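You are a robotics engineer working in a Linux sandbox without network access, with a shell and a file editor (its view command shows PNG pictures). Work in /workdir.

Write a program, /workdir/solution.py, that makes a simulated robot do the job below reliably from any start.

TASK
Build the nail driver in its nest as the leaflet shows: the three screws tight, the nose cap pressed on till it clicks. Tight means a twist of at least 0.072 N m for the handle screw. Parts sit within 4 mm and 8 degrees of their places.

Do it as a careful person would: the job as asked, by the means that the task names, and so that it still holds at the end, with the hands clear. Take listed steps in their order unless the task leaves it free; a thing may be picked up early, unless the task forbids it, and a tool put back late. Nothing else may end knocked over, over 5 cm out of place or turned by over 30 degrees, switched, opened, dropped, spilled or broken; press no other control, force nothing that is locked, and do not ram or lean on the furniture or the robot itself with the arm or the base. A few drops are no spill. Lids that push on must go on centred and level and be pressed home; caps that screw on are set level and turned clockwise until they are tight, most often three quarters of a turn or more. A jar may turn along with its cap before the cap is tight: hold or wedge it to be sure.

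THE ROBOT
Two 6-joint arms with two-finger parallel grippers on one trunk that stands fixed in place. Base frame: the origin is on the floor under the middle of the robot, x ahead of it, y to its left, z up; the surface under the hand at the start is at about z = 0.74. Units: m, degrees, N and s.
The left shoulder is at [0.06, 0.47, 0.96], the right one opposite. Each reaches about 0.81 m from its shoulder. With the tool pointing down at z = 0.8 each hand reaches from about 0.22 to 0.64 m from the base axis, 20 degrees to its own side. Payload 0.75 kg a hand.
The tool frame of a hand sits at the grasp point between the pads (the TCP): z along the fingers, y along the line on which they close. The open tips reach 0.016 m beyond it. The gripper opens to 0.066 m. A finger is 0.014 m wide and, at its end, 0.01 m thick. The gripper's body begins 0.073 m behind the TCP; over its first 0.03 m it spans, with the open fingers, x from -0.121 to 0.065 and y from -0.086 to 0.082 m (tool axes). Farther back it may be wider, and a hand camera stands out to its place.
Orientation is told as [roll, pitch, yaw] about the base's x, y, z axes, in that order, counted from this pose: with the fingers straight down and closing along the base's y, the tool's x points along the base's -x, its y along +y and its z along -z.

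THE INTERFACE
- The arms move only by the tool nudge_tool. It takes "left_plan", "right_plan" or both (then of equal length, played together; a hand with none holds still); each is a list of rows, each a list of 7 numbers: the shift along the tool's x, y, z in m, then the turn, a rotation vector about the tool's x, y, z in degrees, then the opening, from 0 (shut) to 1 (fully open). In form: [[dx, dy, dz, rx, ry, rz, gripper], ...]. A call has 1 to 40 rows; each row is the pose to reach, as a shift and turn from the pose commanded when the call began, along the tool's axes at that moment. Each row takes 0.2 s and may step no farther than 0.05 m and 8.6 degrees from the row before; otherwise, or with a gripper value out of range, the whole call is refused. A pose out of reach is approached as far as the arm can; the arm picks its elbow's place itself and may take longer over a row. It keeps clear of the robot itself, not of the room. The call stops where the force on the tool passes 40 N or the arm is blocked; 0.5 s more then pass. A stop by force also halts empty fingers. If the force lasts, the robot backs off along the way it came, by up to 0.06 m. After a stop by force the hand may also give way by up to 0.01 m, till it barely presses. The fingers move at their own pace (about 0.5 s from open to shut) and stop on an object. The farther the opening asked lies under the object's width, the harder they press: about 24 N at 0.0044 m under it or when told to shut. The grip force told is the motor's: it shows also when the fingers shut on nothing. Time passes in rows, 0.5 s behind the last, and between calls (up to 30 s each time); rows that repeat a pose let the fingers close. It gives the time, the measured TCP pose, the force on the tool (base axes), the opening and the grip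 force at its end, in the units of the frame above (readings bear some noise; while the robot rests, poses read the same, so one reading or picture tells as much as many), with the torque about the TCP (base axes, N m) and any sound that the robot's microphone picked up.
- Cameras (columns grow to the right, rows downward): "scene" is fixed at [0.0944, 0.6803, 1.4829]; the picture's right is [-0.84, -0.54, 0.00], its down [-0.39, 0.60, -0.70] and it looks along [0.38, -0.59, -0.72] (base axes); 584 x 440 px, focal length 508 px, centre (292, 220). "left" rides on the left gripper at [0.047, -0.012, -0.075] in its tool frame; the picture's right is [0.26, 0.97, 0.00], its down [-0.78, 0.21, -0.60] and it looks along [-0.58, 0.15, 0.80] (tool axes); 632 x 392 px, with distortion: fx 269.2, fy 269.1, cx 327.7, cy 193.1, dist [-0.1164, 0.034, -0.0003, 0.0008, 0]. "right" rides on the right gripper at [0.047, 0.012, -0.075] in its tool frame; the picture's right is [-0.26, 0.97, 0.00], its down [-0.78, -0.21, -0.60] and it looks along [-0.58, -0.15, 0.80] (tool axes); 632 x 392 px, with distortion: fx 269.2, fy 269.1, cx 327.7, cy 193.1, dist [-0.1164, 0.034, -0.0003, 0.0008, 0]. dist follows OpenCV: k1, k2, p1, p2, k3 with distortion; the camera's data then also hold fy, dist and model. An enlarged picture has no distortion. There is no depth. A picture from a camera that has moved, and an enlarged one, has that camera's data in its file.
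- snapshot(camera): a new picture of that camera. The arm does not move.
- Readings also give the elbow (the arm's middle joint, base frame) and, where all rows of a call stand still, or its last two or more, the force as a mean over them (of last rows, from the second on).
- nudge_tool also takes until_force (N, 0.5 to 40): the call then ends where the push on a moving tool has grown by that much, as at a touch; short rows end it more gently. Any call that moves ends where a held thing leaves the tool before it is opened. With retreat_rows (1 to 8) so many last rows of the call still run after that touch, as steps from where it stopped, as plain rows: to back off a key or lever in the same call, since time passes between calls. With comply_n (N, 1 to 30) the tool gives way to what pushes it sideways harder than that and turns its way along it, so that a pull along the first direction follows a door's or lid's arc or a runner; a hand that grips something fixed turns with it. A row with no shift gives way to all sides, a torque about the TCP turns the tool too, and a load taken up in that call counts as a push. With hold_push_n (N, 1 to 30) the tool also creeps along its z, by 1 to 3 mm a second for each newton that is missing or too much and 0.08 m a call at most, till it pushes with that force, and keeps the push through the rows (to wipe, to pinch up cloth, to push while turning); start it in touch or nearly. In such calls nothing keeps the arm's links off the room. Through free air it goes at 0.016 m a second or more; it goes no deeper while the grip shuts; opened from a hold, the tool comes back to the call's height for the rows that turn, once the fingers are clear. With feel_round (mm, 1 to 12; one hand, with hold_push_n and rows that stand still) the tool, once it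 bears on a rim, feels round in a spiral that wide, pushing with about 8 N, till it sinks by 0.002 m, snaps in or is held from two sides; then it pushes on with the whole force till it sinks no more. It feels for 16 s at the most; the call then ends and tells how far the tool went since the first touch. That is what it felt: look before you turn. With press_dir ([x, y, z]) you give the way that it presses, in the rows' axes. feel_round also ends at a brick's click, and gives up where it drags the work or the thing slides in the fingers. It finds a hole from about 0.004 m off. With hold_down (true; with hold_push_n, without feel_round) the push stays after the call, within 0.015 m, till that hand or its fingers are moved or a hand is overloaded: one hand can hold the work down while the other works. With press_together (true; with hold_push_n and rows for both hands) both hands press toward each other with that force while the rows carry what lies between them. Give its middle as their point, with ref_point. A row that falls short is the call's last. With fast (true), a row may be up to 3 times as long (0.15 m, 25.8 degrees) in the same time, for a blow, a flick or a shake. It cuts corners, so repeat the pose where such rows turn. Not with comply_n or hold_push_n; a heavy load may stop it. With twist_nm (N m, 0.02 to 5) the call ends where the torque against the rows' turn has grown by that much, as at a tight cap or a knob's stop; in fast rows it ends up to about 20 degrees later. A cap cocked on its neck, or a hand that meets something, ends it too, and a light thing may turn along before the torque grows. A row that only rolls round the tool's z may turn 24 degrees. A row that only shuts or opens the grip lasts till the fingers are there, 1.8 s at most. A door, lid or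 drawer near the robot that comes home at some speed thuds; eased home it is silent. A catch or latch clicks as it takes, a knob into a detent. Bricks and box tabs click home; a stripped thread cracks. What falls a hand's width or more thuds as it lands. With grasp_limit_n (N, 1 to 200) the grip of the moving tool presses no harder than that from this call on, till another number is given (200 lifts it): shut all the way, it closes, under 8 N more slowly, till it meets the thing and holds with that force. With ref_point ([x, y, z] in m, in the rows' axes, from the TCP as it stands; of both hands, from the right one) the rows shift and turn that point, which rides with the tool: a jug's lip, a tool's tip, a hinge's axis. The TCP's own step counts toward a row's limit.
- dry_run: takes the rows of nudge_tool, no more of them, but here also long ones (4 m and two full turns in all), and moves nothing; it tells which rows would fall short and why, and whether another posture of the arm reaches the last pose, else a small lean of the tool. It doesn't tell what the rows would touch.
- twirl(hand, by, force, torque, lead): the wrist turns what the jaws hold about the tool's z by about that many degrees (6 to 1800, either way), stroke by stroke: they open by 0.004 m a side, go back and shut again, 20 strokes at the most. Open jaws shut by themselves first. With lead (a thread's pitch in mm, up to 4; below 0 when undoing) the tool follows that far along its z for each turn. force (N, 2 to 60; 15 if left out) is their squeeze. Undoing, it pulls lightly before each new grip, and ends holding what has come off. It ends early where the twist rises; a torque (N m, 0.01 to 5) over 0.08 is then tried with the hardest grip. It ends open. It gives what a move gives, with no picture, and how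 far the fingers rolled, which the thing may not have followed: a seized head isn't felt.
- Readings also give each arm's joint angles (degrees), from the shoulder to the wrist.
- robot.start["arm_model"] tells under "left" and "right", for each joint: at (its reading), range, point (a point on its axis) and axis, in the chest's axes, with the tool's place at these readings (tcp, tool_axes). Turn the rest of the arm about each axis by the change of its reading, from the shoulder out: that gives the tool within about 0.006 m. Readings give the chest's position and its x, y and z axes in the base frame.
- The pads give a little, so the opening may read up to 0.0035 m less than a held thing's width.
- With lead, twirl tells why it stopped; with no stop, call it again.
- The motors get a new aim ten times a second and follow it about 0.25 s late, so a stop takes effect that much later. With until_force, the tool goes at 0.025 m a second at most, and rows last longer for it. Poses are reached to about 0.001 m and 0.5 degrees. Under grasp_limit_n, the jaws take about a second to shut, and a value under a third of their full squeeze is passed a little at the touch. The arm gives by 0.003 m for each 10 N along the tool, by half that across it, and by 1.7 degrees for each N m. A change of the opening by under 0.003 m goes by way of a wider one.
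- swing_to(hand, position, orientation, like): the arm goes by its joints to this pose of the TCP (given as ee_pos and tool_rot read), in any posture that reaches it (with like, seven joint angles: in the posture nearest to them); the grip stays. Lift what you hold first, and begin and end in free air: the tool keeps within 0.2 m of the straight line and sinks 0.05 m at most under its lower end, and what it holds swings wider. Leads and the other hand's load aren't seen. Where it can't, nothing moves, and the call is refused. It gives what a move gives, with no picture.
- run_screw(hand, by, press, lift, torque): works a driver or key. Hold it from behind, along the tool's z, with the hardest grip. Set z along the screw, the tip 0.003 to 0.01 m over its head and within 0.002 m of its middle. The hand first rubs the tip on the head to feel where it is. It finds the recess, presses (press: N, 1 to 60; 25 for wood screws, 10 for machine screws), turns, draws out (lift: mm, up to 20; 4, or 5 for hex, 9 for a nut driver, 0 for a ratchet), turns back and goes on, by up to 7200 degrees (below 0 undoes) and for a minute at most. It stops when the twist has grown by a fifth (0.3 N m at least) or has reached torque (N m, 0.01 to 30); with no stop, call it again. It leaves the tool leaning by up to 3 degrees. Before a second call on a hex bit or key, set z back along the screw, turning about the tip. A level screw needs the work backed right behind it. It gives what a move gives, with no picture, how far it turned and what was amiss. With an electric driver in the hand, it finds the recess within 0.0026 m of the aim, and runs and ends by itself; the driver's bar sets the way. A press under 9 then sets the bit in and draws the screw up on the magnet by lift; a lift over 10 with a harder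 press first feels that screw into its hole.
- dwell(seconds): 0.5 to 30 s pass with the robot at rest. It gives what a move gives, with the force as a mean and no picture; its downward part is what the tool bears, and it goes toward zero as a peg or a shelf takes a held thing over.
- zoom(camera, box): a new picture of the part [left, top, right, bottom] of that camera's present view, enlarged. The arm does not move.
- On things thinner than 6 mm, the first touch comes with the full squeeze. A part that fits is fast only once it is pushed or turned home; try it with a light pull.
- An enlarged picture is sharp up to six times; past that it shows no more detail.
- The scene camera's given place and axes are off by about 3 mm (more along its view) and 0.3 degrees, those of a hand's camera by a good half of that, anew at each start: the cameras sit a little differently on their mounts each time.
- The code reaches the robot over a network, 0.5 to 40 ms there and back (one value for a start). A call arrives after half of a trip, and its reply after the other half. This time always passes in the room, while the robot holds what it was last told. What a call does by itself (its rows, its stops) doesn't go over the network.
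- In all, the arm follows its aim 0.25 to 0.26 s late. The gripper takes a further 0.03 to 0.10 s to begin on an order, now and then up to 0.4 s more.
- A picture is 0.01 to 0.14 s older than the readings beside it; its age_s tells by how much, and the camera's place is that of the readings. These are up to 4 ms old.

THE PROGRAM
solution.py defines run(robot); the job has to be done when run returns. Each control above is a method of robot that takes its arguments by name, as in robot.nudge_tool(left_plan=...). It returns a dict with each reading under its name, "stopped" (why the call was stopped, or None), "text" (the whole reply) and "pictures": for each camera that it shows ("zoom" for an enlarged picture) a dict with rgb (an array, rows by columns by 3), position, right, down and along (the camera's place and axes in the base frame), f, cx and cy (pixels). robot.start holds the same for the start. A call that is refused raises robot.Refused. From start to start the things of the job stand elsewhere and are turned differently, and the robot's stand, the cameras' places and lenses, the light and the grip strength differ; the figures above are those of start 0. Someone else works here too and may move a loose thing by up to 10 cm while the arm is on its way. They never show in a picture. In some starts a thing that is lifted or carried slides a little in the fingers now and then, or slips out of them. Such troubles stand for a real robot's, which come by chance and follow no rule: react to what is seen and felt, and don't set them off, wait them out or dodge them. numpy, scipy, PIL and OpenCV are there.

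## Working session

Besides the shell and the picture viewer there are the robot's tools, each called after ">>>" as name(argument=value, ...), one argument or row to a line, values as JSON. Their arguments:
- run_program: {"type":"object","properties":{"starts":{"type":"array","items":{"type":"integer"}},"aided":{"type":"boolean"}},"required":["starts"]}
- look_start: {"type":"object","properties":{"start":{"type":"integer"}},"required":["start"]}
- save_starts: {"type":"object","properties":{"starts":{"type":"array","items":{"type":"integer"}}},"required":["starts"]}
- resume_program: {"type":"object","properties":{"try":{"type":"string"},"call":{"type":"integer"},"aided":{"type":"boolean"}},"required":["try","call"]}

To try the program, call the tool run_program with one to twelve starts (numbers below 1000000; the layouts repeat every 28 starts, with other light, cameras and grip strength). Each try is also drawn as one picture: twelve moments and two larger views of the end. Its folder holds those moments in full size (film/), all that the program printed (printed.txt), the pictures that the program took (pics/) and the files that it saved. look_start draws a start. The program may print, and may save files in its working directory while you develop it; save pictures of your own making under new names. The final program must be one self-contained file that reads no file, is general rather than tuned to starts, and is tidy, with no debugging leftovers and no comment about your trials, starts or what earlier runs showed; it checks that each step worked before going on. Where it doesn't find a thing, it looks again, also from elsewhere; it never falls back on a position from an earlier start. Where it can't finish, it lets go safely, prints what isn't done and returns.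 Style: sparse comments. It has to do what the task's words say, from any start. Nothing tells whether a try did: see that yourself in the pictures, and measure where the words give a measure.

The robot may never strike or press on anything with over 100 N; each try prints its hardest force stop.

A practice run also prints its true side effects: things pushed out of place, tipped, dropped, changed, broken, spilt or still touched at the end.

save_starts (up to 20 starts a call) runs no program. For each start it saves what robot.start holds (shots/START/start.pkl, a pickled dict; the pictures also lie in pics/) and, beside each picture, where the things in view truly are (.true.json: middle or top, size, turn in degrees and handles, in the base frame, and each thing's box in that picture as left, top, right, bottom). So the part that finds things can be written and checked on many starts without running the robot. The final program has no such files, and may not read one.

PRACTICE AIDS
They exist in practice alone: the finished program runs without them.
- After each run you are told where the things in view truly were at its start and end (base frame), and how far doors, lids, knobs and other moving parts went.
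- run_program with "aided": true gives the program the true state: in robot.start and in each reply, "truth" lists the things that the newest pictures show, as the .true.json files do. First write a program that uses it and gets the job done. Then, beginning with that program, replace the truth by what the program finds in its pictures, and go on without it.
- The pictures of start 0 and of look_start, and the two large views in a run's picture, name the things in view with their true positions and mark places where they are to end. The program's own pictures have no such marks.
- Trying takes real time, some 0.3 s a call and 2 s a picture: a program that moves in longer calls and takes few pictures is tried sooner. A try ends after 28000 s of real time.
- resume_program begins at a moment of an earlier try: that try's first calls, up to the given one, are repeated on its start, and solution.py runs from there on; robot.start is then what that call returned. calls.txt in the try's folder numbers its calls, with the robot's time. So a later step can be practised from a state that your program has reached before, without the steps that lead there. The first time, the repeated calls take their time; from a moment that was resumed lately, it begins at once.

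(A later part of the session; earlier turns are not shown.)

```bash
cd /workdir; cat src/a_geom.py; cat src/g_survey.py
```

```text
"""Builds the nail driver in its nest, guided by the hand cameras."""
import itertools
from collections import namedtuple
from contextlib import contextmanager
from functools import lru_cache

import cv2
import numpy as np
from scipy.optimize import least_squares
from scipy.spatial import ConvexHull, cKDTree
from scipy.spatial.transform import Rotation

MM = 0.001
DEG = np.pi / 180
TABLE = 0.74
PLATE = 0.006
X, Y, Z = np.eye(3)
inv = np.linalg.inv
norm = np.linalg.norm


class Failed(Exception):
    """A step did not work."""


# ---------------------------------------------------------------- geometry

def rot(v):
    return cv2.Rodrigues(np.asarray(v, float))[0]


def rotvec(R):
    return Rotation.from_matrix(R).as_rotvec()


def frame(R=np.eye(3), p=(0, 0, 0)):
    T = np.eye(4)
    T[:3, :3], T[:3, 3] = R, p
    return T


def shift(x=0.0, y=0.0, z=0.0):
    """A shift given in mm."""
    return frame(p=np.array([x, y, z]) * MM)


def turn(axis, degrees):
    return frame(rot(np.asarray(axis) * degrees * DEG))


def flat(x, y, z, yaw):
    return frame(rot(Z * yaw), (x, y, z))


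def twist(d):
    return frame(rot(d[3:]), d[:3])


def untwist(T):
    return np.r_[T[:3, 3], rotvec(T[:3, :3])]


def apply(T, P):
    return np.asarray(P) @ T[:3, :3].T + T[:3, 3]


def unit(v):
    return v / np.sqrt(np.sum(v * v, axis=-1, keepdims=True) + 1e-24)


def heading(T):
    return np.arctan2(T[1, 0], T[0, 0])


def angle(a, b):
    return np.arccos(np.clip(unit(a) @ unit(b), -1, 1)) / DEG


def spread(move, tilt):
    """Covariance of a pose from its deviations in mm and degrees."""
    return np.diag(np.r_[np.ones(3) * move * MM, np.ones(3) * tilt * DEG] ** 2 + 1e-14)


def carried(T, cov):
    """The covariance of a pose's error, as felt in a frame T that rides with it."""
    R, A = T[:3, :3].T, np.zeros((6, 6))
    A[:3, :3] = A[3:, 3:] = R
    A[:3, 3:] = R @ np.cross(np.eye(3), T[:3, 3]).T
    return A @ cov @ A.T


# ---------------------------------------------------------------- finding things

CELL = 0.002
GRID = np.moveaxis(np.mgrid[0.16:0.86:CELL, -0.58:0.52:CELL], 0, -1)


def placed(shape, xy, z, attitude=np.eye(4)):
    """The pose that stands a shape, in this attitude, on level z with its middle over xy."""
    low = apply(attitude, shape.corners)[:, 2].min()
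    return frame(p=np.r_[xy - apply(attitude, shape.middle)[:2], z - low]) @ attitude


def joined(*members):
    """One shape from (shape, pose) pairs."""
    return Shape([Solid(apply(T, s.corners) / MM, s.look)
                  for shape, T in members for s in shape.solids])


class Survey:
    """Pictures taken from high up, laid over one another."""

    def __init__(self, bench, shots):
        self.bench = bench
        self.views = [bench.recall(shot) for shot in shots]
        self.masks = [view.clear() for view in self.views]

    def mosaic(self, z, images):
        """The mean of one image for each view, as they lie on the level z."""
        total, count = 0, 0.5
        for view, mask, image in zip(self.views, self.masks, images):
            back = inv(view.pose)
            plane = np.c_[back[:3, 1] * CELL, back[:3, 0] * CELL, apply(back, [*GRID[0, 0], z])]
            H = np.vstack([view.f * plane[:2] + np.outer(view.centre, plane[2]), plane[2]])
            laid = cv2.warpPerspective(cv2.blur(np.dstack([image * mask, mask]), (2, 2)), H, GRID.shape[1::-1],
                                       flags=cv2.WARP_INVERSE_MAP + cv2.INTER_LINEAR)
            laid *= (GRID @ back[2, :2] + back[2, 2] * z + back[2, 3] > 0)[..., None]
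            total, count = total + laid[..., 0], count + laid[..., 1]
        return total / count

    def tinted(self, look, enough):
        """For each view, how much more than the table it shows a colour."""
        images = []
        for view, mask in zip(self.views, self.masks):
            tint = np.log(view.soft) @ np.float32(look[:3])
            uv = np.int32(view.project(level(GRID[60:-70:4, ::4].reshape(-1, 2), TABLE)))
            u, v = uv[((uv >= 0) & (uv < view.size)).all(axis=1)].T
            table = (mask * (1 - self.plate(view)))[v, u] > 0
            tint -= np.median(tint[v, u][table]) if table.sum() > 10 else np.inf
            images.append(np.float32(np.clip(tint / enough, -0.3, 1)))
        return images

    def plate(self, view):
        nest = self.bench.nest.pose
        return view.covered([] if nest is None else [(NEST.solids[0], inv(view.pose) @ nest)])

    def specks(self, size):
        """For each view, where something up to `size` mm thick is greyer than the wood round it, or unlike the nest's plate."""
        images, band = [], np.ones((11, 11))
        for view, grey in zip(self.views, self.tinted(GREY, 0.35)):
            wide = 2 * int(size * MM * view.f / (view.pose[2, 3] - TABLE)) + 1
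            odd = np.log(view.soft / (cv2.medianBlur(view.rgb, wide) + np.float32(10)))
            on_wood = np.minimum(odd @ np.float32(GREY[:3]) / 0.35, grey) * (1 - cv2.dilate(self.plate(view), band))
            images.append(np.clip(on_wood + 2 * norm(odd, axis=2) * cv2.erode(self.plate(view), band) - 0.15, 0, 1))
        return images

    def spots(self, images, heights, size, count):
        """The places where a patch about `size` mm wide, at these heights over the table, stands out most."""
        mosaic, sigma = np.mean([self.mosaic(TABLE + h * MM, images) for h in heights], axis=0), size * MM / CELL / 3
        n = 2 * int(size) + 9
        mosaic -= np.maximum(*[cv2.morphologyEx(mosaic, cv2.MORPH_OPEN, np.ones(line)) for line in ((1, n), (n, 1))])
        merit = cv2.GaussianBlur(mosaic, (0, 0), sigma) - 0.9 * cv2.GaussianBlur(mosaic, (0, 0), 2.5 * sigma)
        peaks = (merit > 0.01) & (merit == cv2.dilate(merit, np.ones((2 * int(sigma) + 5,) * 2))) & self.bench.on_table(GRID)
        order = np.argsort(-merit[peaks])[:count]
        self.merits = merit[peaks][order]
        return GRID[peaks][order]

    def best_views(self, shape, pose, count):
        """The views that show most of the shape, the nearer ones first."""
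        seen = np.array([v.sees(shape, pose) for v in self.views])
        far = np.array([norm(v.pose[:3, 3] - apply(pose, shape.middle)) for v in self.views])
        return [k for k in np.argsort(far - seen)[:count] if seen[k] > 0.3]

    def examine(self, shape, poses, reach, doubt=(1, 0.2)):
        """Tries the poses in the views that show them best; gives how well the shape shows, and where."""
        views, best = [self.views[k] for k in self.best_views(shape, poses[0], 4)], (0, None)
        for lead in views[:2]:
            pixels = reach * MM * lead.f / norm(lead.pose[:3, 3] - apply(poses[0], shape.middle))
            pose, start = lead.search(shape, poses, pixels)
            seen = lead.fit(shape, pose, loose(shape, pose, reach, 8), max(5, pixels / 8), start)[0]
            pose, shares, places = rested(shape, pose, seen), [], []
            for view in views:
                cov = loose(shape, pose, 2, 2) + unsure(view, pose, *doubt)
                seen, _, share = view.track(shape, [pose], cov, 4 * doubt[0])
                shares.append(share * min(1, 2 * view.sees(shape, pose)))
                places.append(untwist(inv(pose) @ seen))
            score = sum(sorted(shares)[-3:]) / max(2.5, len(shares[:3]))
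            if score > best[0]:
                best = score, rested(shape, pose, pose @ twist(np.average(places, 0, np.array(shares) ** 4 + 1e-9)))
            if score > 0.8:
                break
        return best

    def best(self, shape, groups, reach, **options):
        """How well the shape shows at best among these groups of poses, and where."""
        found = 0, None
        for poses in groups:
            found = max(found, self.examine(shape, poses, reach, **options), key=lambda f: f[0])
            if found[0] > 0.8:
                break
        return found

    def pose_of(self, shape, groups, reach, enough=0.6, **options):
        score, pose = self.best(shape, groups, reach, **options)
        log('pose_of', '%.2f' % score)
        return pose if score > enough else None

    def scan(self, part, point, reach):
        """The poses within `reach` mm of a point in which a part's outline shows best in all views together."""
        terrain, found, step = self.bench.terrain(part), [], max(1.25, part.size / 50)
        steps = np.arange(-reach, reach + 1, step) * MM
        shifts = np.dstack([*np.meshgrid(steps, steps), np.zeros((len(steps),) * 2)])
        floors = terrain.at(terrain.exact, point + shifts)
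        levels, counts = np.unique(floors.round(4), return_counts=True)
        slopes = []
        for view, mask in zip(self.views, self.masks):
            blur = 0.36 * step * MM * view.f / norm(view.pose[:3, 3] - point)
            smooth = cv2.GaussianBlur(np.log(view.soft), (0, 0), blur)
            slopes.append([cv2.Sobel(smooth, -1, *d, ksize=1, scale=-blur) * mask[..., None] for d in ((1, 0), (0, 1))])
        for ground, (attitude, angles) in itertools.product(levels[counts > 0.12 * floors.size], part.rests):
            tried = []
            for pose in turned(part.shape, placed(part.shape, point[:2], ground, attitude), angles):
                score, points = 0, 30
                for view, slope in zip(self.views, slopes):
                    P, _, normals, looks = view.edges(part.shape, inv(view.pose) @ pose, 9)
                    if len(P):
                        uv = np.float32(view.project(apply(pose, P)[:, None] + shifts.reshape(-1, 3)))
                        fall = sum(cv2.remap(s, uv, None, cv2.INTER_LINEAR) * n[:, None, None] for s, n in zip(slope, normals.T))
                        fall = np.moveaxis(fall.reshape(-1, *shifts.shape), -1, 1)
                        score, points = score + cv2.dilate(agreement(fall, looks).sum(axis=0), np.ones((2, 2))), points + len(P)
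                score = score / points * (abs(cv2.erode(floors, np.ones((5, 5))) - ground) < MM)
                tried.append((score.max(), frame(p=shifts.reshape(-1, 3)[score.argmax()]) @ pose))
            found += sorted(tried, key=lambda f: -f[0])[:3]
        found.sort(key=lambda f: -f[0])
        self.merits = [f[0] for f in found]
        return [pose for merit, pose in found if merit > 0.6 * found[0][0]]

    def table_edge(self):
        floor = np.median(self.mosaic(TABLE, self.tinted(GREY, 0.4)), axis=1) > 0.4
        return GRID[np.argmin(floor), 0, 0]

    def find_nest(self):
        spots = self.spots(self.tinted(GREY, 0.5), [6], 170, 5)
        poses = (placed(NEST, xy, TABLE + 0.005, turn(Z, -90)) for xy in spots)
        pose = self.pose_of(NEST, (turned(NEST, T, range(-12, 13, 6)) for T in poses), 80, 0.7, doubt=(10, 3))
        return None if pose is None else flat(*pose[:2, 3], TABLE + PLATE, heading(pose))

    def find_leaflet(self):
        white = (self.mosaic(TABLE, self.tinted(GREY, 0.5)) > 0.5) & (GRID[..., 0] > self.bench.nest.middle[0] + 0.1)
        _, labels, stats, _ = cv2.connectedComponentsWithStats(cv2.morphologyEx(np.uint8(white), cv2.MORPH_OPEN, np.ones((3, 3))))
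        groups = []
        for label in 1 + np.argsort(-stats[1:, cv2.CC_STAT_AREA])[:2]:
            points = GRID[labels == label]
            y = np.mean(np.percentile(points[:, 1], (3, 97)))
            x = points[abs(points[:, 1] - y) < 0.03, 0].min(initial=1)
            groups.append([flat(x, y, TABLE, a * DEG) for a in range(-24, 25, 3)])
        return self.pose_of(LEAFLET, groups, 90, 0.5)

    def find_driver(self):
        """The electric screwdriver, as it stands in its block."""
        shape = joined((self.bench.driver.shape, np.eye(4)), (RACK, np.eye(4)))
        spots = self.spots(self.tinted(GREEN, 0.6), [130, 170, 210], 42, 3)
        return self.pose_of(shape, ([flat(*xy, TABLE + 0.006, a * DEG) for a in range(0, 360, 8)] for xy in spots), 25, 0.5)

    def find_board(self):
        """The board, by the parts that still lie in their cradles."""
        parts = [p for p in self.bench.parts if p.cradle is not None and p.cradled]
        shape = joined((Shape(BOARD.solids[:1]), np.eye(4)), *[(p.shape, p.cradle) for p in parts])
        anchor = max(parts, key=lambda p: p.name == 'ram')
        spots = self.spots(self.tinted(anchor.look, 0.6), [17], 20, 8)
        back = frame(p=-anchor.cradle[:3, 3] * (1, 1, 0))
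        return self.pose_of(shape, ([flat(*xy, TABLE, a * DEG) @ back for a in range(0, 360, 8)] for xy in spots), 20, 0.45)

    def find_stand(self):
        spots = self.spots(self.tinted(WOOD, 0.4), [21], 60, 6)
        return self.pose_of(STAND, (turned(STAND, placed(STAND, xy, TABLE), range(0, 360, 8)) for xy in spots), 60, 0.6)

    def candidates(self, part, count):
        """Where a loose part may be, in any way that it can rest: groups of poses, the likeliest first."""
        terrain, groups = self.bench.terrain(part), []
        images = self.specks(25 if part.size > 100 else 11) if part.look in (METAL, CHROME) else self.tinted(part.look, 0.6)
        for attitude, angles in part.rests:
            *sides, height = np.ptp(apply(attitude, part.shape.corners), axis=0) / MM
            heights = [0.45 * height, 0.7 * height, height] if height > 25 else [0.7 * height]
            for xy, merit in zip(self.spots(images, heights, 0.8 * np.sqrt(np.prod(sides)), count), self.merits):
                ground = terrain.at(terrain.exact, xy)
                ground = ground if ground < TABLE + 0.009 else TABLE
                groups.append((merit, turned(part.shape, placed(part.shape, xy, ground, attitude), angles)))
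        groups.sort(key=lambda g: -g[0])
        self.merits = [g[0] for g in groups]
        return [poses for _, poses in groups]

    def find_part(self, part):
        return self.pose_of(part.shape, self.candidates(part, 5), 8 + part.size / 4, 0.6)
```

```bash
cd /workdir && cat tools/build.sh && cat tools/main_dev.py && wc -l src/*.py && tools/build.sh tools/harness.py tools/main_dev.py && python tools/lint.py solution.py; ls runs | tail -20
```

```text
#!/bin/sh
cd /workdir; cat src/[a-y]_*.py "$@" > solution.py; python3 -m py_compile solution.py
def run(robot):
    cv2.setNumThreads(1)
    B=begin(robot,Builder)
    import re
    k=int(re.search(r'start(\d+)',os.getcwd())[1])
    DEV['short']=k in SHORT
    DEV['inner']=k in INNER
    try: B.build()
    except Abort: log('ABORT');return
    except Exception: log(traceback.format_exc())
    try: B.leave()
    except Exception: log(traceback.format_exc())
    log('UNDONE',B.undone());print('UNDONE',B.undone()[:2]);checkpoint(B,'end')
    try: final()
    except Exception: log(traceback.format_exc())
SHORT=()
INNER=()
    90 src/a_geom.py
   165 src/b_shape.py
   159 src/c_view.py
   259 src/d_arm.py
   172 src/e_parts.py
   306 src/f_bench.py
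   204 src/g_survey.py
   154 src/h_search.py
    64 src/i_plan.py
   267 src/j_hands.py
    90 src/k_driver.py
    25 src/kin0.py
   308 src/m_job.py
  2263 total
undefined set()
self attrs set()
unused {'__getattr__', 'restore', 'run', '_'}
042_start204
042_start205
042_start208
042_start212
042_start214
042_start217
042_start218
043_start226
043_start229
043_start238
043_start239
043_start241
043_start242
043_start245
043_start246
043_start247
043_start251
044_start226
044_start238
044_start251
```

```bash
cd /workdir && cat src/k_driver.py src/m_job.py
```

```text
# ---------------------------------------------------------------- the screwdriver

# Presses as (N, s). The harder the press, the more twist the bit carries before it slips.
RUNNING, SEATING = [(7, 1), (9, 1), (11, 1)], [(12, 1), (12, 1), (12, 0.4), (12, 0.4)]


class Driving(Handler):
    """Works the electric screwdriver, which runs while its bit is pressed down."""

    def peck(self, arm, recess, lead):
        """Sets the bit down toward a recess, aiming `lead` mm beside it; gives how many mm it ends from it."""
        tool = recess @ inv(arm.hold)
        arm.feel(shift(*lead, -2.5) @ tool, 0.003)
        log('peck', arm.miss(tool), lead, bit())
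        return arm.miss(tool)

    def run_down(self, arm, seat, height, anchors):
        """Runs the screw down and lets the bit ratchet on it; tells whether the bit is still in the recess."""
        tool, aside = arm.pose, np.zeros(2)
        for force, seconds in RUNNING[:int(height / 1.4)] + SEATING:
            reply = arm.push(frame(tool[:3, :3], np.r_[tool[:2, 3] + aside, arm.pose[2, 3] - 1.5 * MM]), -force * Z, seconds)
            miss = (apply(tool, TIP * MM) - apply(arm.pose, TIP * MM))[:2]
            aside += 0.4 * miss * max(1 - MM / (norm(miss) + 1e-9), 0)
            log('press', force, miss / MM, arm.miss(tool), bit(), said(reply), reply[arm.name + '_moment'])
            if norm(miss) > 9 * MM or arm.miss(tool)[2] > height + 10 or reply['stopped']:
                return False
        tip = (inv(seat) @ self.locate(arm, anchors) @ arm.pose @ arm.hold)[:3, 3] / MM
        log('tip', tip, *DEV['held'])
        return norm(tip[:2]) < 3.5

    def tighten(self, arm, screw, spin):
        half = self.halves[0]
        seat, anchors = half.pose @ screw.home @ spin, [self.nest, half]
        tools = [raised(seat, h) @ inv(arm.hold) for h in (22, 2, 50)]
        self.travel(arm, tools[0])
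        with self.watching(arm, seat[:3, 3] + np.outer((11, 20, 92, 122), Z * MM), tools):
            height, lead, drives = RESTING, np.zeros(2), 0
            for attempt in range(14):
                slack = min(0.15 * attempt, 1)
                recess = shift(*self.random.normal(size=2) * slack) @ raised(seat, height + RECESS)
                back = self.align(arm, raised(recess, 6.5), anchors, inv(self.locate(arm, anchors)), 1.1)
                log('aim', self.watcher and self.watcher.name, apply(inv(back) @ arm.pose @ arm.hold, np.zeros(3)) / MM - seat[:3, 3] / MM, bit())
                miss = self.peck(arm, back @ recess, lead)
                lead = np.clip(lead + 0.6 * miss[:2], -2.5, 2.5)
                engaged = norm(miss[:2]) < 2.2 + slack and -2 - slack < miss[2] < 2.8 + slack
                driven = engaged and self.run_down(arm, seat, height, anchors)
                arm.go(raised(arm.pose, 12))
                if engaged or attempt > 2:
                    seen = self.rise(self.glance(self.watcher or arm, screw), screw)
                    height = (0 if driven else height) if seen is None else np.clip(seen, 0, RESTING + attempt / 2)
                    screw.pose, drives = raised(half.pose @ screw.home, height), drives + driven
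                    if driven and (height < 1.5 or drives > 1 + bool(self.watcher)):
                        screw.tight = True
                        return
        raise Failed('a screw would not tighten')

    def put_back(self, arm):
        """Feels for the hole in the block with the bit, and lowers the screwdriver into it."""
        home, lead = self.rack.pose, np.zeros(3)
        self.travel(arm, raised(home, 75) @ inv(arm.hold))
        for attempt in range(40):
            if attempt % 8 == 0:
                self.locate(arm, doubt=0.5)
            aside = rot(Z * 2.4 * attempt) @ X * 1.3 * np.sqrt(attempt) * MM
            tool = frame(p=aside) @ home @ inv(arm.hold)
            arm.go(raised(tool, 68), 1.2)
            arm.feel(shift(*lead[:2], 54) @ tool)
            lead = 0.4 * arm.miss(tool)
            log('put back', arm.miss(raised(tool, 60)), *DEV['held'], bit())
            if arm.miss(raised(tool, 60))[2] > 2.5:
                arm.feel(raised(arm.pose, (home[2, 3] - (arm.pose @ arm.hold)[2, 3]) / MM), 0.006)
                log('put back', arm.miss(tool), bit())
                return self.release(arm, home, 9)
        raise Failed('the screwdriver would not go back into its block')

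    def drive(self):
        driver, half = self.driver, self.halves[0]
        screws = [screw for screw in self.screws if not screw.tight]
        move = plan(self.arms, driver, driver.grasps, [raised(half.pose @ s.home, 9) for s in screws], self.terrain(driver), 1)
        if move is None:
            raise Failed('the screwdriver is out of reach')
        self.rack.pose = rested(RACK, self.rack.pose, self.pick(driver, move, 85))
        for screw, place in zip(screws, move.places):
            slid = move.grasp.pose[2, 3] - inv(move.arm.hold)[2, 3]
            log('slid %.1f' % (slid / MM))
            if slid < 11 * MM:
                self.tighten(move.arm, screw, place.spin)
        self.put_back(move.arm)
        return all(screw.tight for screw in screws)

# ---------------------------------------------------------------- the job

class Builder(Driving):
    """Follows the leaflet."""

    shoved = False

    def footprint(self):
        """Points on the table plan that the work will cover."""
        half, tube = self.parts[:2]
        points = [apply(half.home, half.points), apply(tube.home, tube.points), apply(shift(35) @ self.cap.home, self.cap.points)]
        return cKDTree(apply(self.nest.pose, np.vstack(points))[:, :2])

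    def stopover(self, part, goal):
        """A free and level place for a part on its way to a goal, and the move that takes it there."""
        terrain, work, options = self.terrain(part), self.footprint(), []
        for _ in range(3000):
            xy = self.nest.middle[:2] + self.random.normal(size=2) * (0.11, 0.16)
            ground = terrain.at(terrain.exact, xy)
            if ground > TABLE + MM and part.name != 'screw':
                continue
            attitude = frame(part.pose[:3, :3]) if part.name == 'screw' and self.random.random() < 0.5 else np.eye(4)
            pose = placed(part.shape, xy, TABLE + PLATE * (ground > TABLE + MM), turn(Z, self.random.uniform(0, 360)) @ attitude)
            points = apply(pose, part.points)
            room = (points[::4, None] + circle((0, 0, 0), 0.014, n=8)).reshape(-1, 3)
            if (np.ptp(terrain.at(terrain.exact, room)) < MM and terrain.at(terrain.wide, room).max() < TABLE + PLATE + MM
                    and self.on_table(room - 0.02 * X).all() and work.query(points[:, :2])[0].min() > 0.038):
                legs = (part.spares, part.pose, [pose]), (part.grasps, pose, [goal])
                far = 2 * norm(xy - part.middle[:2]) + 2 * norm(xy - goal[:2, 3])
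                options.append((far + sum(ranked(self.arms, part, *leg)[0][0] for leg in legs), pose))
            if len(options) > (100 if part.name == 'screw' else 250):
                break
        start, found = part.pose, (None, None)
        for cost, pose in sorted(options, key=lambda o: o[0])[:25]:
            move = np.isfinite(cost) and plan(self.arms, part, part.spares, [pose], terrain)
            if move:
                part.pose = pose
                onward = plan(self.arms, part, part.grasps, [goal], terrain, part.drop)
                part.pose = start
                log('stopover', '%.1f' % cost, '%.1f' % move.cost, onward and '%.1f' % onward.cost)
                if onward:
                    return pose, move
                found = found if found[1] else (pose, move)
        return found

    def put_aside(self, part, goal):
        """Moves a part to a place from which it is easier to take to a goal; tells whether there is one."""
        pose, move = self.stopover(part, goal)
        log('ASIDE', part.name, '0', move and (move.arm.name, apply(inv(self.nest.pose) @ pose, part.shape.middle) / MM))
        if move:
            self.pick(part, move)
            self.set_down(part, move, pose)
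            log('TRUTH', tr(part))
            self.find(part, part.middle[None])
        return bool(move)

    def make_room(self, part):
        """Pushes the screwdriver block a little aside, once, if that puts a part within reach; tells whether it has."""
        home, terrain, spins = self.rack.pose, self.terrain(), self.screws[0].spins
        fists = pinches((0, 0, 0), Y, 0, 0, leans=range(-55, 56, 5))
        for spot, way in () if self.shoved else (((0, 152), -Y), ((0, -58), Y), ((-60, 46), X), ((60, 46), -X)):
            way, spot = home[:3, :3] @ way, home @ shift(*spot, 46)
            self.rack.pose = self.driver.pose = raised(home, 32, way)
            helps = plan(self.arms, part, part.spares, [], self.terrain(part))
            self.rack.pose = self.driver.pose = home
            pushes = [(stance(arm, spot, spins, fist, terrain, (0,)), arm) for arm in self.arms for fist in fists]
            push, arm = min(pushes, key=lambda p: p[0].cost if p[0] else np.inf)
            log('ROOM', way, bool(helps), push and (arm.name, push.cost, push.tool[:3, 2]))
            if helps and push:
                self.shoved = True
                self.travel(arm, raised(push.tool, 40), 0)
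                arm.go(push.tool, 1.5)
                arm.feel(raised(push.tool, 41, way))
                log('shoved', arm.miss(push.tool))
                arm.go(push.tool)
                self.find(self.driver, self.driver.middle[None])
                log('block', untwist(inv(home) @ self.rack.pose) / U6)
                return True
        return False

    def persist(self, part, step, tries=8):
        """Repeats a step with a part until it says that it has worked."""
        lost = False
        for _ in range(tries):
            try:
                if self.held(part):
                    self.free_hands()
                elif lost and (part.pose is not None or part.trail is not None):
                    self.relocate(part)
                lost = False
                if part.pose is None:
                    self.find(part, self.nest.middle[None])
                if step():
                    return
            except (Lost, Blocked) as error:
                log('LOST', part.name, type(error).__name__, error if isinstance(error, Blocked) else '', tr(part))
                lost = True
        raise Failed('the %s would not go into its place' % part.name)

    def relocate(self, part):
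        """Finds a part again, which may also lie in its place or on it."""
        trail, part.fitted = part.trail if part.pose is None else part.middle[None], False
        if part is not self.driver and all(p.fitted for p in self.parts[:min(self.parts.index(part), 8)]):
            home = self.base(part).pose @ part.home
            if norm((trail - apply(home, part.shape.middle))[:, :2], axis=1).min() < 0.035:
                part.pose = home if part.pose is None else part.pose
                if self.confirm(part, self.active) is not None:
                    return
        self.find(part, trail)

    def clear_away(self, screw):
        if self.footprint().query(apply(screw.pose, screw.points)[:, :2])[0].min() > 0.024:
            return True
        if not self.put_aside(screw, self.nest.pose @ screw.home):
            raise Failed('a screw is in the way and out of reach')
        return False

    def assign_holes(self):
        screws = [s for s in self.screws if not s.fitted]
        homes = min(itertools.permutations(s.home for s in screws), key=lambda homes: sum(
            min(ranked(self.arms, s, s.grasps, s.pose, [self.nest.pose @ home])[0][0], 10)
            for s, home in zip(screws, homes) if s.pose is not None))
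        for screw, home in zip(screws, homes):
            screw.home = home

    def snap(self, arm, way):
        """Pushes the held cap harder and harder along the tube, until it clicks."""
        cap, tool = self.cap, arm.pose
        for force in (4, 8, 12, 15, 18, 21, 24, 27):
            try:
                reply = arm.push(raised(tool, (arm.pose - tool)[:3, 3] @ way / MM - 4, way), -force * way, 0.6)
            finally:
                cap.tight = arm.clicked
            log('snap %d' % force, reply['stopped'], said(reply), self.offset(cap, arm.pose @ arm.hold))
            if cap.tight or arm.adrift or self.offset(cap, arm.pose @ arm.hold)[0] < -9:
                break

    def verify(self, part, views):
        """Tells whether a part is in its place (None if it is not seen), and notes where it is."""
        if part.name == 'screw':
            heights = [h for h in (self.rise(view, part) for view in views) if h is not None]
            part.pose = raised(self.halves[0].pose @ part.home, np.mean(heights)) if heights else part.pose
            return bool(heights) or None
        seen = self.check(views, part)
        if seen is None:
            return None
        half = self.halves[0]
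        if self.astray(part, seen):
            part.pose = seen
            return False
        part.pose = rested(part.shape, self.nest.pose, seen) if part is half else half.pose @ shift(self.offset(part, seen)[0]) @ part.home
        return True

    def confirm(self, part, arm, there=None):
        """Looks at a part from elsewhere, unless it is known already to be there, in its place."""
        views = []
        for choice in (100, 6, 6):
            if there or (there is not None and len(views) > 1):
                break
            if self.shoot(arm, part.middle, 0.2, choice):
                views.append(self.glance(arm, part))
                there = self.verify(part, views[-2:])
        log('TRUTH', part.name, there, self.offset(part, part.pose), off(part))
        part.fitted = bool(there) or (part is self.cap and part.tight)
        return there

    def fit(self, part):
        """Takes a part to its place in the work; tells whether it is there."""
        goal, anchors = self.base(part).pose @ part.home, self.anchors(part)
        way = goal[:3, 0] if part is self.cap else Z
        if part is self.spring:
            goal = goal @ shift(self.offset(self.ram, self.ram.pose)[0] / 2)
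        goals, terrain = [goal @ shift(part.route[-1][0])], self.terrain(part)
        move = plan(self.arms, part, part.grasps, goals, terrain, part.drop)
        if move is None and self.put_aside(part, goals[0]):
            return False
        move = move or plan(self.arms, part, part.grasps, goals, terrain, 2 * part.drop)
        log('PLAN', part.name, move and (move.arm.name, round(float(move.cost), 2), move.pick.gap, round(float(move.places[0].lift), 1), move.pick.tool[2, :3], move.places[0].tool[2, :3]))
        if move is None and self.make_room(part):
            return False
        if move is None:
            raise Failed('the %s is out of reach' % part.name)
        arm, place = move.arm, move.places[0]
        self.pick(part, move)
        lift = place.lift
        if part.axis is X and lift:
            lift = np.clip(self.terrain().finger_lift(goal @ place.spin @ inv(arm.hold), arm.width + 5) + 2, lift, lift + 3)
        route = [raised(goal @ shift(x) @ place.spin, max(z, lift)) for x, z in part.route]
        tools = [T @ inv(arm.hold) for T in (raised(route[0], 8 if way is Z else 25), route[-1], raised(route[0], 35))]
        self.travel(arm, tools[0])
        with self.watching(arm, apply(route[0], part.lead) + np.outer((2, 8), Z * MM), tools, way * (way is not Z)):
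            self.insert(arm, route, anchors, way)
            log('arrived', True, '%.1f' % lift)
            if part is self.cap:
                self.snap(arm, way)
            self.release(arm, goal @ shift(0 if part.tight else part.route[-1][0]))
            there = self.verify(part, [self.glance(a, part) for a in (self.watcher, arm) if a])
        if self.confirm(part, arm, there) is None and not part.fitted:
            self.find(part, part.middle[None])
        return part.fitted

    def regrasp(self, part, grasps, goal):
        """Takes hold of a part that lies in the work, so as to slide it to a goal; gives the arm."""
        move = plan(self.arms, part, grasps, [goal], self.terrain(part), 1.5)
        log('SLIDE', part.name, move and (move.arm.name, round(float(move.cost), 2), move.pick.gap, move.pick.lift, move.places[0].lift))
        if move is None:
            raise Failed('the %s is out of reach' % part.name)
        self.pick(part, move, 0)
        return move.arm

    def set_ram(self, x, within):
        """Fits the ram and slides it until it is x mm ahead of its place; tells whether it is there."""
        ram, along = self.ram, self.halves[0].pose[:3, 0]
        if not (ram.fitted or self.fit(ram)):
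            return False
        pose, at = ram.pose, self.offset(ram, ram.pose)[0]
        if abs(x - at) > within:
            distance = np.clip(x - at, -10.5, 10.5)
            spot = np.mean(POCKETS[2]) - ram.home[0, 3] / MM - at - distance / 2
            arm = self.regrasp(ram, pinches((spot, 0, 0), Y, 17.5, -1.5, leans=range(-30, 31, 5)), pose @ shift(distance))
            tool, lead = raised(raised(arm.pose, distance, along), -2.5), 0
            for _ in range(4):
                arm.feel(raised(tool, lead, along), 0.003)
                log('drag', arm.miss(tool) @ self.nest.pose[:3, :3])
                if abs(arm.miss(tool) @ along) < 1.2:
                    break
                lead = np.clip(lead + 0.7 * arm.miss(tool) @ along, -4, 4)
            self.release(arm, pose @ shift(distance - arm.miss(tool) @ along))
            self.confirm(ram, arm, self.verify(ram, [self.glance(arm, ram)]))
        return ram.fitted and abs(x - self.offset(ram, ram.pose)[0]) <= within

    def set_cap(self):
        """Fits the cap and presses it on; tells whether it has clicked."""
        cap, half = self.cap, self.halves[0]
        if (cap.fitted or self.fit(cap)) and not cap.tight:
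            arm = self.regrasp(cap, cap.grasps, half.pose @ cap.home)
            self.snap(arm, half.pose[:3, 0])
            self.release(arm, half.pose @ cap.home)
            self.confirm(cap, arm)
        return cap.tight

    def build(self):
        self.first_look()
        log('FOUND', [t.name for t in self.things if t.pose is None])
        checkpoint(self, 'looked')
        self.assign_holes()
        for screw in self.screws:
            self.persist(screw, lambda: self.clear_away(screw))
        for part in self.parts[:8]:
            checkpoint(self, part.name.replace(' ', '_'))
            if DEV.get('short') and part in self.parts[2:7]:
                part.fitted = True
                continue
            self.persist(part, lambda: self.set_ram(6.5, 2.4) if part is self.ram else part.fitted or self.fit(part))
            if part is self.spring:
                self.persist(self.ram, lambda: self.set_ram(-1, 1.9))
        self.close_up()
        if DEV.get('inner'): return
        for k, screw in enumerate(self.screws):
            if k and DEV.get('short'):
                screw.tight = True
                continue
            checkpoint(self, 'screw%d' % k)
            self.assign_holes()
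            self.persist(screw, lambda: screw.fitted or self.fit(screw))
        checkpoint(self, 'driver')
        self.persist(self.driver, self.drive)
        checkpoint(self, 'cap')
        self.persist(self.cap, self.set_cap)

    def close_up(self):
        """From here on the two halves are one thing, and hide what is inside."""
        half = self.halves[0]
        half.shape, half.relief = CLOSED, (None, [])
        for part in self.parts[2:6] + self.halves[1:]:
            part.pose = None

    def free_hands(self):
        for arm in self.arms:
            if arm.held is self.driver:
                self.put_back(arm)
            elif arm.held:
                self.lay_down(arm)

    def leave(self):
        """Puts down what is still held, and takes the hands away."""
        self.free_hands()
        if self.active:
            self.park(self.active)

    def lay_down(self, arm):
        """Lowers the held part, as it is, onto the nearest free place."""
        part, terrain, pose = arm.held, self.terrain(), arm.pose @ arm.hold
        for step in sorted(self.random.normal(size=(600, 2)) * 0.12, key=norm):
            spot = placed(part.shape, pose[:2, 3] + step, TABLE, frame(pose[:3, :3]))
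            points, tool = apply(spot, part.points), spot @ inv(arm.hold)
            if (terrain.at(terrain.wide, points).max() < TABLE + MM and self.on_table(points - 0.02 * X).all()
                    and arm.reaches(tool, 3) and terrain.body_lift(arm, tool) < 0):
                self.travel(arm, raised(tool, 20))
                arm.feel(tool)
                return self.release(arm, placed(part.shape, pose[:2, 3] + step, TABLE, flat(0, 0, 0, heading(pose))))

    def undone(self):
        steps = ['the %s is not in its place' % p.name for p in self.parts[:-1] if not p.fitted]
        steps += ['a screw is not tight' for screw in self.screws if not screw.tight]
        steps += ['the cap has not clicked'] * (not self.cap.tight)
        return steps + ['the screwdriver is not in its block'] * (self.driver.pose is None)
```

```bash
cd /workdir && (timeout 300 python tools/mock.py solution.py runs/043_start226/state_looked.pkl > /tmp/mock1.txt 2>&1 &) ; cat tools/harness.py; cat tools/mock.py | head -150; cat tools/lint.py
```

```text
# ---- development harness
import pickle, os, time, traceback
np.set_printoptions(precision=2,suppress=True,linewidth=200)
U6=np.r_[[MM]*3,[DEG]*3]
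class Abort(Exception): pass
class Counted:
    def __init__(s,r): s.r,s.n,s.start,s.truth,s.t=r,0,r.start,[],0;s.Refused=r.Refused;s.wait={};s.stops=0;s.start={**pickle.load(open('/workdir/shots/0/start.pkl','rb')),**r.start}
    def __getattr__(s,name):
        f=getattr(s.r,name)
        def g(**k):
            t=time.time();out=f(**k);s.n+=1;s.wait[name]=s.wait.get(name,0)+time.time()-t;s.stops+='force' in str(out.get('stopped'));s.t=out.get('time',s.t);s.last=out
            if out.get('truth') and out.get('pictures'): s.truth=out['truth']
            if s.stops==DEV.get('most',8) or s.n==1250: s.stops+=1;raise Abort()
            return out
        return g
DEV=dict(robot=None,view=None,im=None,k=0,t0=time.time(),out=None)
def log(*a):
    if DEV['out'] is None: DEV['out']=open('log.txt','w')
    print('%d %.0fs'%(DEV['robot'].n if DEV['robot'] else 0,time.time()-DEV['t0']),*a,file=DEV['out'],flush=True)
def show(view,thing,pose,share):
    if not hasattr(view,'dev'):
        view.dev=D={};D['k']=0;DEV['i']=DEV.get('i',0)+1;D['name']='v%04d_%03d'%(DEV['robot'].n,DEV['i'])
        D['im']=np.clip(view.rgb*float(min(2.2,110/np.median(view.rgb[...,0]))),0,255).astype(np.uint8)
        D['rec']=dict(rgb=cv2.imencode('.png',view.rgb,[cv2.IMWRITE_PNG_COMPRESSION,1])[1],f=view.f,centre=view.centre,pose=view.pose,fits=[],
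            blockers=[(next((t.name for t in DEV['B'].things if t.shape is s),99. if s is PALM else float(abs(s.solids[0].corners[:,1]).min()*2000-.2)),view.pose@inv(b)) for s,b,_,_ in view.blockers])
    D=view.dev;im=D['im'];col=[(0,255,0),(0,255,255),(255,255,0),(255,0,255)][D['k']%4];D['k']+=1
    for p in view.edges(thing.shape,inv(view.pose)@pose,4)[1]: im[int(round(p[1])),int(round(p[0]))]=col
    cv2.putText(im,'%s %.2f'%(thing.name,share),(3,14+14*D['k']),0,.45,col,1)
    cv2.imwrite(D['name']+'.jpg',im[...,::-1],[cv2.IMWRITE_JPEG_QUALITY,92]);D['rec']['fits'].append((thing.name,pose,share));pickle.dump(D['rec'],open(D['name']+'.pkl','wb'))
def checkpoint(B,name):
    st=dict(things=[{k:v for k,v in t.__dict__.items() if k in('pose','fitted','cradled','state','home','tight')} for t in B.things],
      arms=[{k:(B.things.index(v) if k=='held' and v else v) for k,v in a.__dict__.items() if k!='robot'} for a in B.arms],
      B={k:v for k,v in B.__dict__.items() if k in('floor','edge','random','memo')},active=B.active and B.active.name,n=B.robot.n)
    pickle.dump(st,open('state_%s.pkl'%name,'wb'));log('CHECKPOINT',name,'cpu %.0f'%time.process_time(),{k:int(v) for k,v in B.robot.wait.items()})
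def restore(B,f):
    st=pickle.load(open(f,'rb'))
    for t,d in zip(B.things,st['things']): t.__dict__.update(d)
    for a,d in zip(B.arms,st['arms']):
        a.__dict__.update(d)
        if d['held'] is not None: a.held=B.things[d['held']]
    B.__dict__.update(st['B']);B.active=st['active'] and getattr(B,st['active']);B.robot.n=st['n']
    if B.parts[7].fitted: B.close_up()
def begin(robot,cls):
    DEV['robot']=robot=Counted(robot);DEV['t0']=time.time();DEV['B']=B=cls(robot);return B
def tr(part):
    name={'pegged half':'pegged','drilled half':'drilled','ram':'brass','button':'release','screw':'handle screw','driver':'electric','tube':'nail tube'}.get(part.name,part.name)
    return [(t['centre'],t.get('tilt'),t.get('yaw')) for t in DEV['robot'].truth if name in t['name'] and 'centre' in t]
TN={'pegged half':'pegged','drilled half':'drilled','ram':'brass','button':'release','screw':'handle screw','driver':'electric','tube':'nail tube'}
def halfframe():
    B=DEV['B']
    for t in DEV['robot'].truth:
        if 'pegged' in t['name'] and B.parts[0].fitted: DEV['H']=flat(*t['centre'],t['yaw']*DEG)@shift(-74.85,42.4,-11)
    return DEV.get('H',B.nest.pose)
def off(part):
    H=halfframe();L=[t for t in DEV['robot'].truth if TN.get(part.name,part.name) in t['name'] and 'tilt' in t]
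    if not L: return 'T-'
    want=apply(part.home,part.shape.middle if part.name!='pegged half' else np.array([74.85,-42.4,11])*MM)
    t=min(L,key=lambda t:norm(apply(inv(H),t['centre'])-want))
    return 'T%s t%s y%s'%(((apply(inv(H),t['centre'])-want)/MM).round(0).astype(int).tolist(),t['tilt'],t['yaw'])
def bit():
    B=DEV['B']
    if not B.robot.start.get('truth') and not DEV['robot'].truth: return ''
    DEV['robot'].zoom(camera='right',box=[0,0,632,392]);T=DEV['robot'].truth
    sh=[t for t in T if 'shaft' in t['name']];S=[t for t in T if t['name']=='handle screw']
    if not sh: return 'B-'
    sh=sh[0];p=np.array(sh['pivot'])
    if not S: return 'B%s'%(p/MM)
    s=min(S,key=lambda t:norm(t['centre']-p))
    return 'B%s z%.0f sz%.0f ax%s turn %.0f yaw %.0f'%(((p-s['centre'])[:2]/MM).round(0),p[2]/MM-780,s['centre'][2]/MM-769.5,sh['axis'][:2],sh['now'],s['yaw'])
def said(r): return [l for l in r['text'].split('\n') if not l.startswith(('left','right','chest','time'))],r['right_ft_force']
def final():
    B=DEV['B']
    for p in B.parts[:12]:
        log('FINAL',p.name,off(p))
# usage: mock.py FILE STATE.pkl [seed] [trouble]   -- runs the job's logic on an ideal robot with stubbed vision
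import sys,pickle,time,traceback,collections
src=open(sys.argv[1]).read().split('# ---- development harness')[0]
G={'__name__':'sol'};exec(compile(src,sys.argv[1],'exec'),G);globals().update({k:v for k,v in G.items() if k[:2]!='__'})
rng=np.random.default_rng(int(sys.argv[3]) if len(sys.argv)>3 else 0);trouble=float(sys.argv[4]) if len(sys.argv)>4 else 0
np.set_printoptions(precision=2,suppress=True,linewidth=200)
seen=collections.Counter()
def log(*a):
    seen[a[0].split()[0]]+=1
    if a[0] in('LOST','ASIDE','BLOCKED','FIND') or len(sys.argv)>5: print(R.n,*[str(x)[:70] for x in a])
G.update(log=log,show=lambda *a:0,tr=lambda p:'',off=lambda p:'',bit=lambda:'',said=lambda r:'',checkpoint=lambda *a:0,DEV={},U6=np.r_[[MM]*3,[DEG]*3])
class Robot:
    class Refused(Exception): pass
    def __init__(s): s.start=pickle.load(open('/workdir/shots/0/start.pkl','rb'));s.r=dict(s.start);s.n=0;s.cmd={};s.want=None;s.t=0
    def arm(s,n): return getattr(B,n)
    def put(s,n,T):
        a=s.arm(n);s.cmd[n]=T;q=a.inverse(T);q0=q-a.lead(q+a.offsets,np.zeros(6));q0=q-a.lead(q0+a.offsets,np.zeros(6))
        q0=q0+rng.normal(size=6)*.04*DEG
        if s.force: q0=a.inverse(frame(p=s.force)@a.forward(q0)) if 0 else q0
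        s.r[n+'_joint angles']=np.insert(q0/DEG,2,0)
    force=0
    def reply(s,text=''): s.n+=1;s.t+=3;return {**s.r,'time':s.t,'stopped':None,'text':text}
    def swing_to(s,hand,position,orientation):
        s.put(hand,frame(Rotation.from_euler('xyz',orientation,degrees=True).as_matrix()@DOWN,position));return s.reply()
    def nudge_tool(s,**k):
        n='left' if 'left_plan' in k else 'right';rows=np.array(k[n+'_plan'],float);a=s.arm(n)
        assert len(rows)<=40 and np.isfinite(rows).all() and 0<=rows[:,6].min() and rows[:,6].max()<=1
        s.put(n,s.cmd.get(n,a.forward(a.aim))@twist(np.r_[rows[-1,:3],rows[-1,3:6]*DEG]))
        w=rows[-1,6]*66
        if w==0: w=a.width if a.held else s.want-1
        if (w!=rows[-1,6]*66) and rng.random()<trouble*.01: w=0
        s.r[n+'_grip_width']=w*MM
        return s.reply('snap' if a.held is B.cap and rng.random()<.2 and sys._getframe(4).f_code.co_name=='snap' else '')
    def zoom(s,camera,box):
        s.n+=1;return {'pictures':{'zoom':dict(rgb=np.zeros((8,8,3),np.uint8),f=500,cx=4,cy=4)}}
def track(self,shape,poses,cov,reach):
    T=poses[0];who=sys._getframe(1).f_code.co_name
    if who=='locate' and rng.random()<trouble*.1: T=frame(p=Z*5*MM)@T
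    elif who=='locate': T=frame(p=rng.normal(size=3)*.2*MM)@T
    if who in('check','sight','rise') and rng.random()<trouble*.1: return T,cov,.2
    return T,cov/2,.8
View.track=track
R=Robot();st=pickle.load(open(sys.argv[2],'rb'))
def first_look(self):
    global B;B=self
    for t,d in zip(B.things,st['things']): t.__dict__.update(d)
    for a,d in zip(B.arms,st['arms']):
        a.__dict__.update({k:v for k,v in d.items() if k!='held'});R.r[a.name+'_joint angles']=np.insert(a.angles/DEG,2,0)
    B.floor,B.edge=st['B']['floor'],st['B']['edge'];B.active=st['active'] and getattr(B,st['active'])
Searcher.first_look=first_look
def inspect(self,part,point):
    self.shoot(self.nearer(point),point,.2)
    xy=point[:2] if self.terrain(part).at(self.terrain(part).wide,point[:2])<TABLE+.007 else B.nest.middle[:2]+(-.13,-.2)
    return .8,placed(part.shape,xy,TABLE)
Searcher.inspect=inspect
def take_stock(self,shots):
    for t,d in zip(B.things,st['things']):
        if t.pose is None and not getattr(t,'fitted',0) and not self.held(t): t.pose=d['pose']
Searcher.take_stock=take_stock
pick0=Handler.pick
def pick(self,part,move,*a): R.want=move.grasp.width;return pick0(self,part,move,*a)
Handler.pick=pick
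t=time.time()
if 'run' in G: G['run'](R)
else:
    B=Builder(R)
    try: B.build()
    except Failed as e: print('FAILED',e)
    B.leave();print('undone',B.undone())
print('calls',R.n,'%.0fs'%(time.time()-t),dict(seen))
import ast,builtins,sys
src=open(sys.argv[1]).read();t=ast.parse(src)
names=set(dir(builtins))
for n in ast.walk(t):
    if isinstance(n,(ast.FunctionDef,ast.ClassDef)): names.add(n.name)
    if isinstance(n,ast.Name) and isinstance(n.ctx,ast.Store): names.add(n.id)
    if isinstance(n,ast.arg): names.add(n.arg)
    if isinstance(n,(ast.Import,ast.ImportFrom)): names|={(a.asname or a.name).split('.')[0] for a in n.names}
    if isinstance(n,ast.ExceptHandler) and n.name: names.add(n.name)
print('undefined',{n.id for n in ast.walk(t) if isinstance(n,ast.Name) and n.id not in names})
attrs={n.attr for n in ast.walk(t) if isinstance(n,ast.Attribute) and isinstance(n.ctx,ast.Store)}|names
print('self attrs',{n.attr for n in ast.walk(t) if isinstance(n,ast.Attribute) and isinstance(n.value,ast.Name) and n.value.id in('self','arm','part','view') and n.attr not in attrs})
used={n.id for n in ast.walk(t) if isinstance(n,ast.Name) and isinstance(n.ctx,ast.Load)}|{n.attr for n in ast.walk(t) if isinstance(n,ast.Attribute) and isinstance(n.ctx,ast.Load)}
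print('unused',{n.name for n in ast.walk(t) if isinstance(n,(ast.FunctionDef,ast.ClassDef)) and n.name not in used}|{n.id for n in ast.walk(t) if isinstance(n,ast.Name) and isinstance(n.ctx,ast.Store) and n.id not in used}|{n.attr for n in ast.walk(t) if isinstance(n,ast.Attribute) and isinstance(n.ctx,ast.Store) and n.attr not in used})
```

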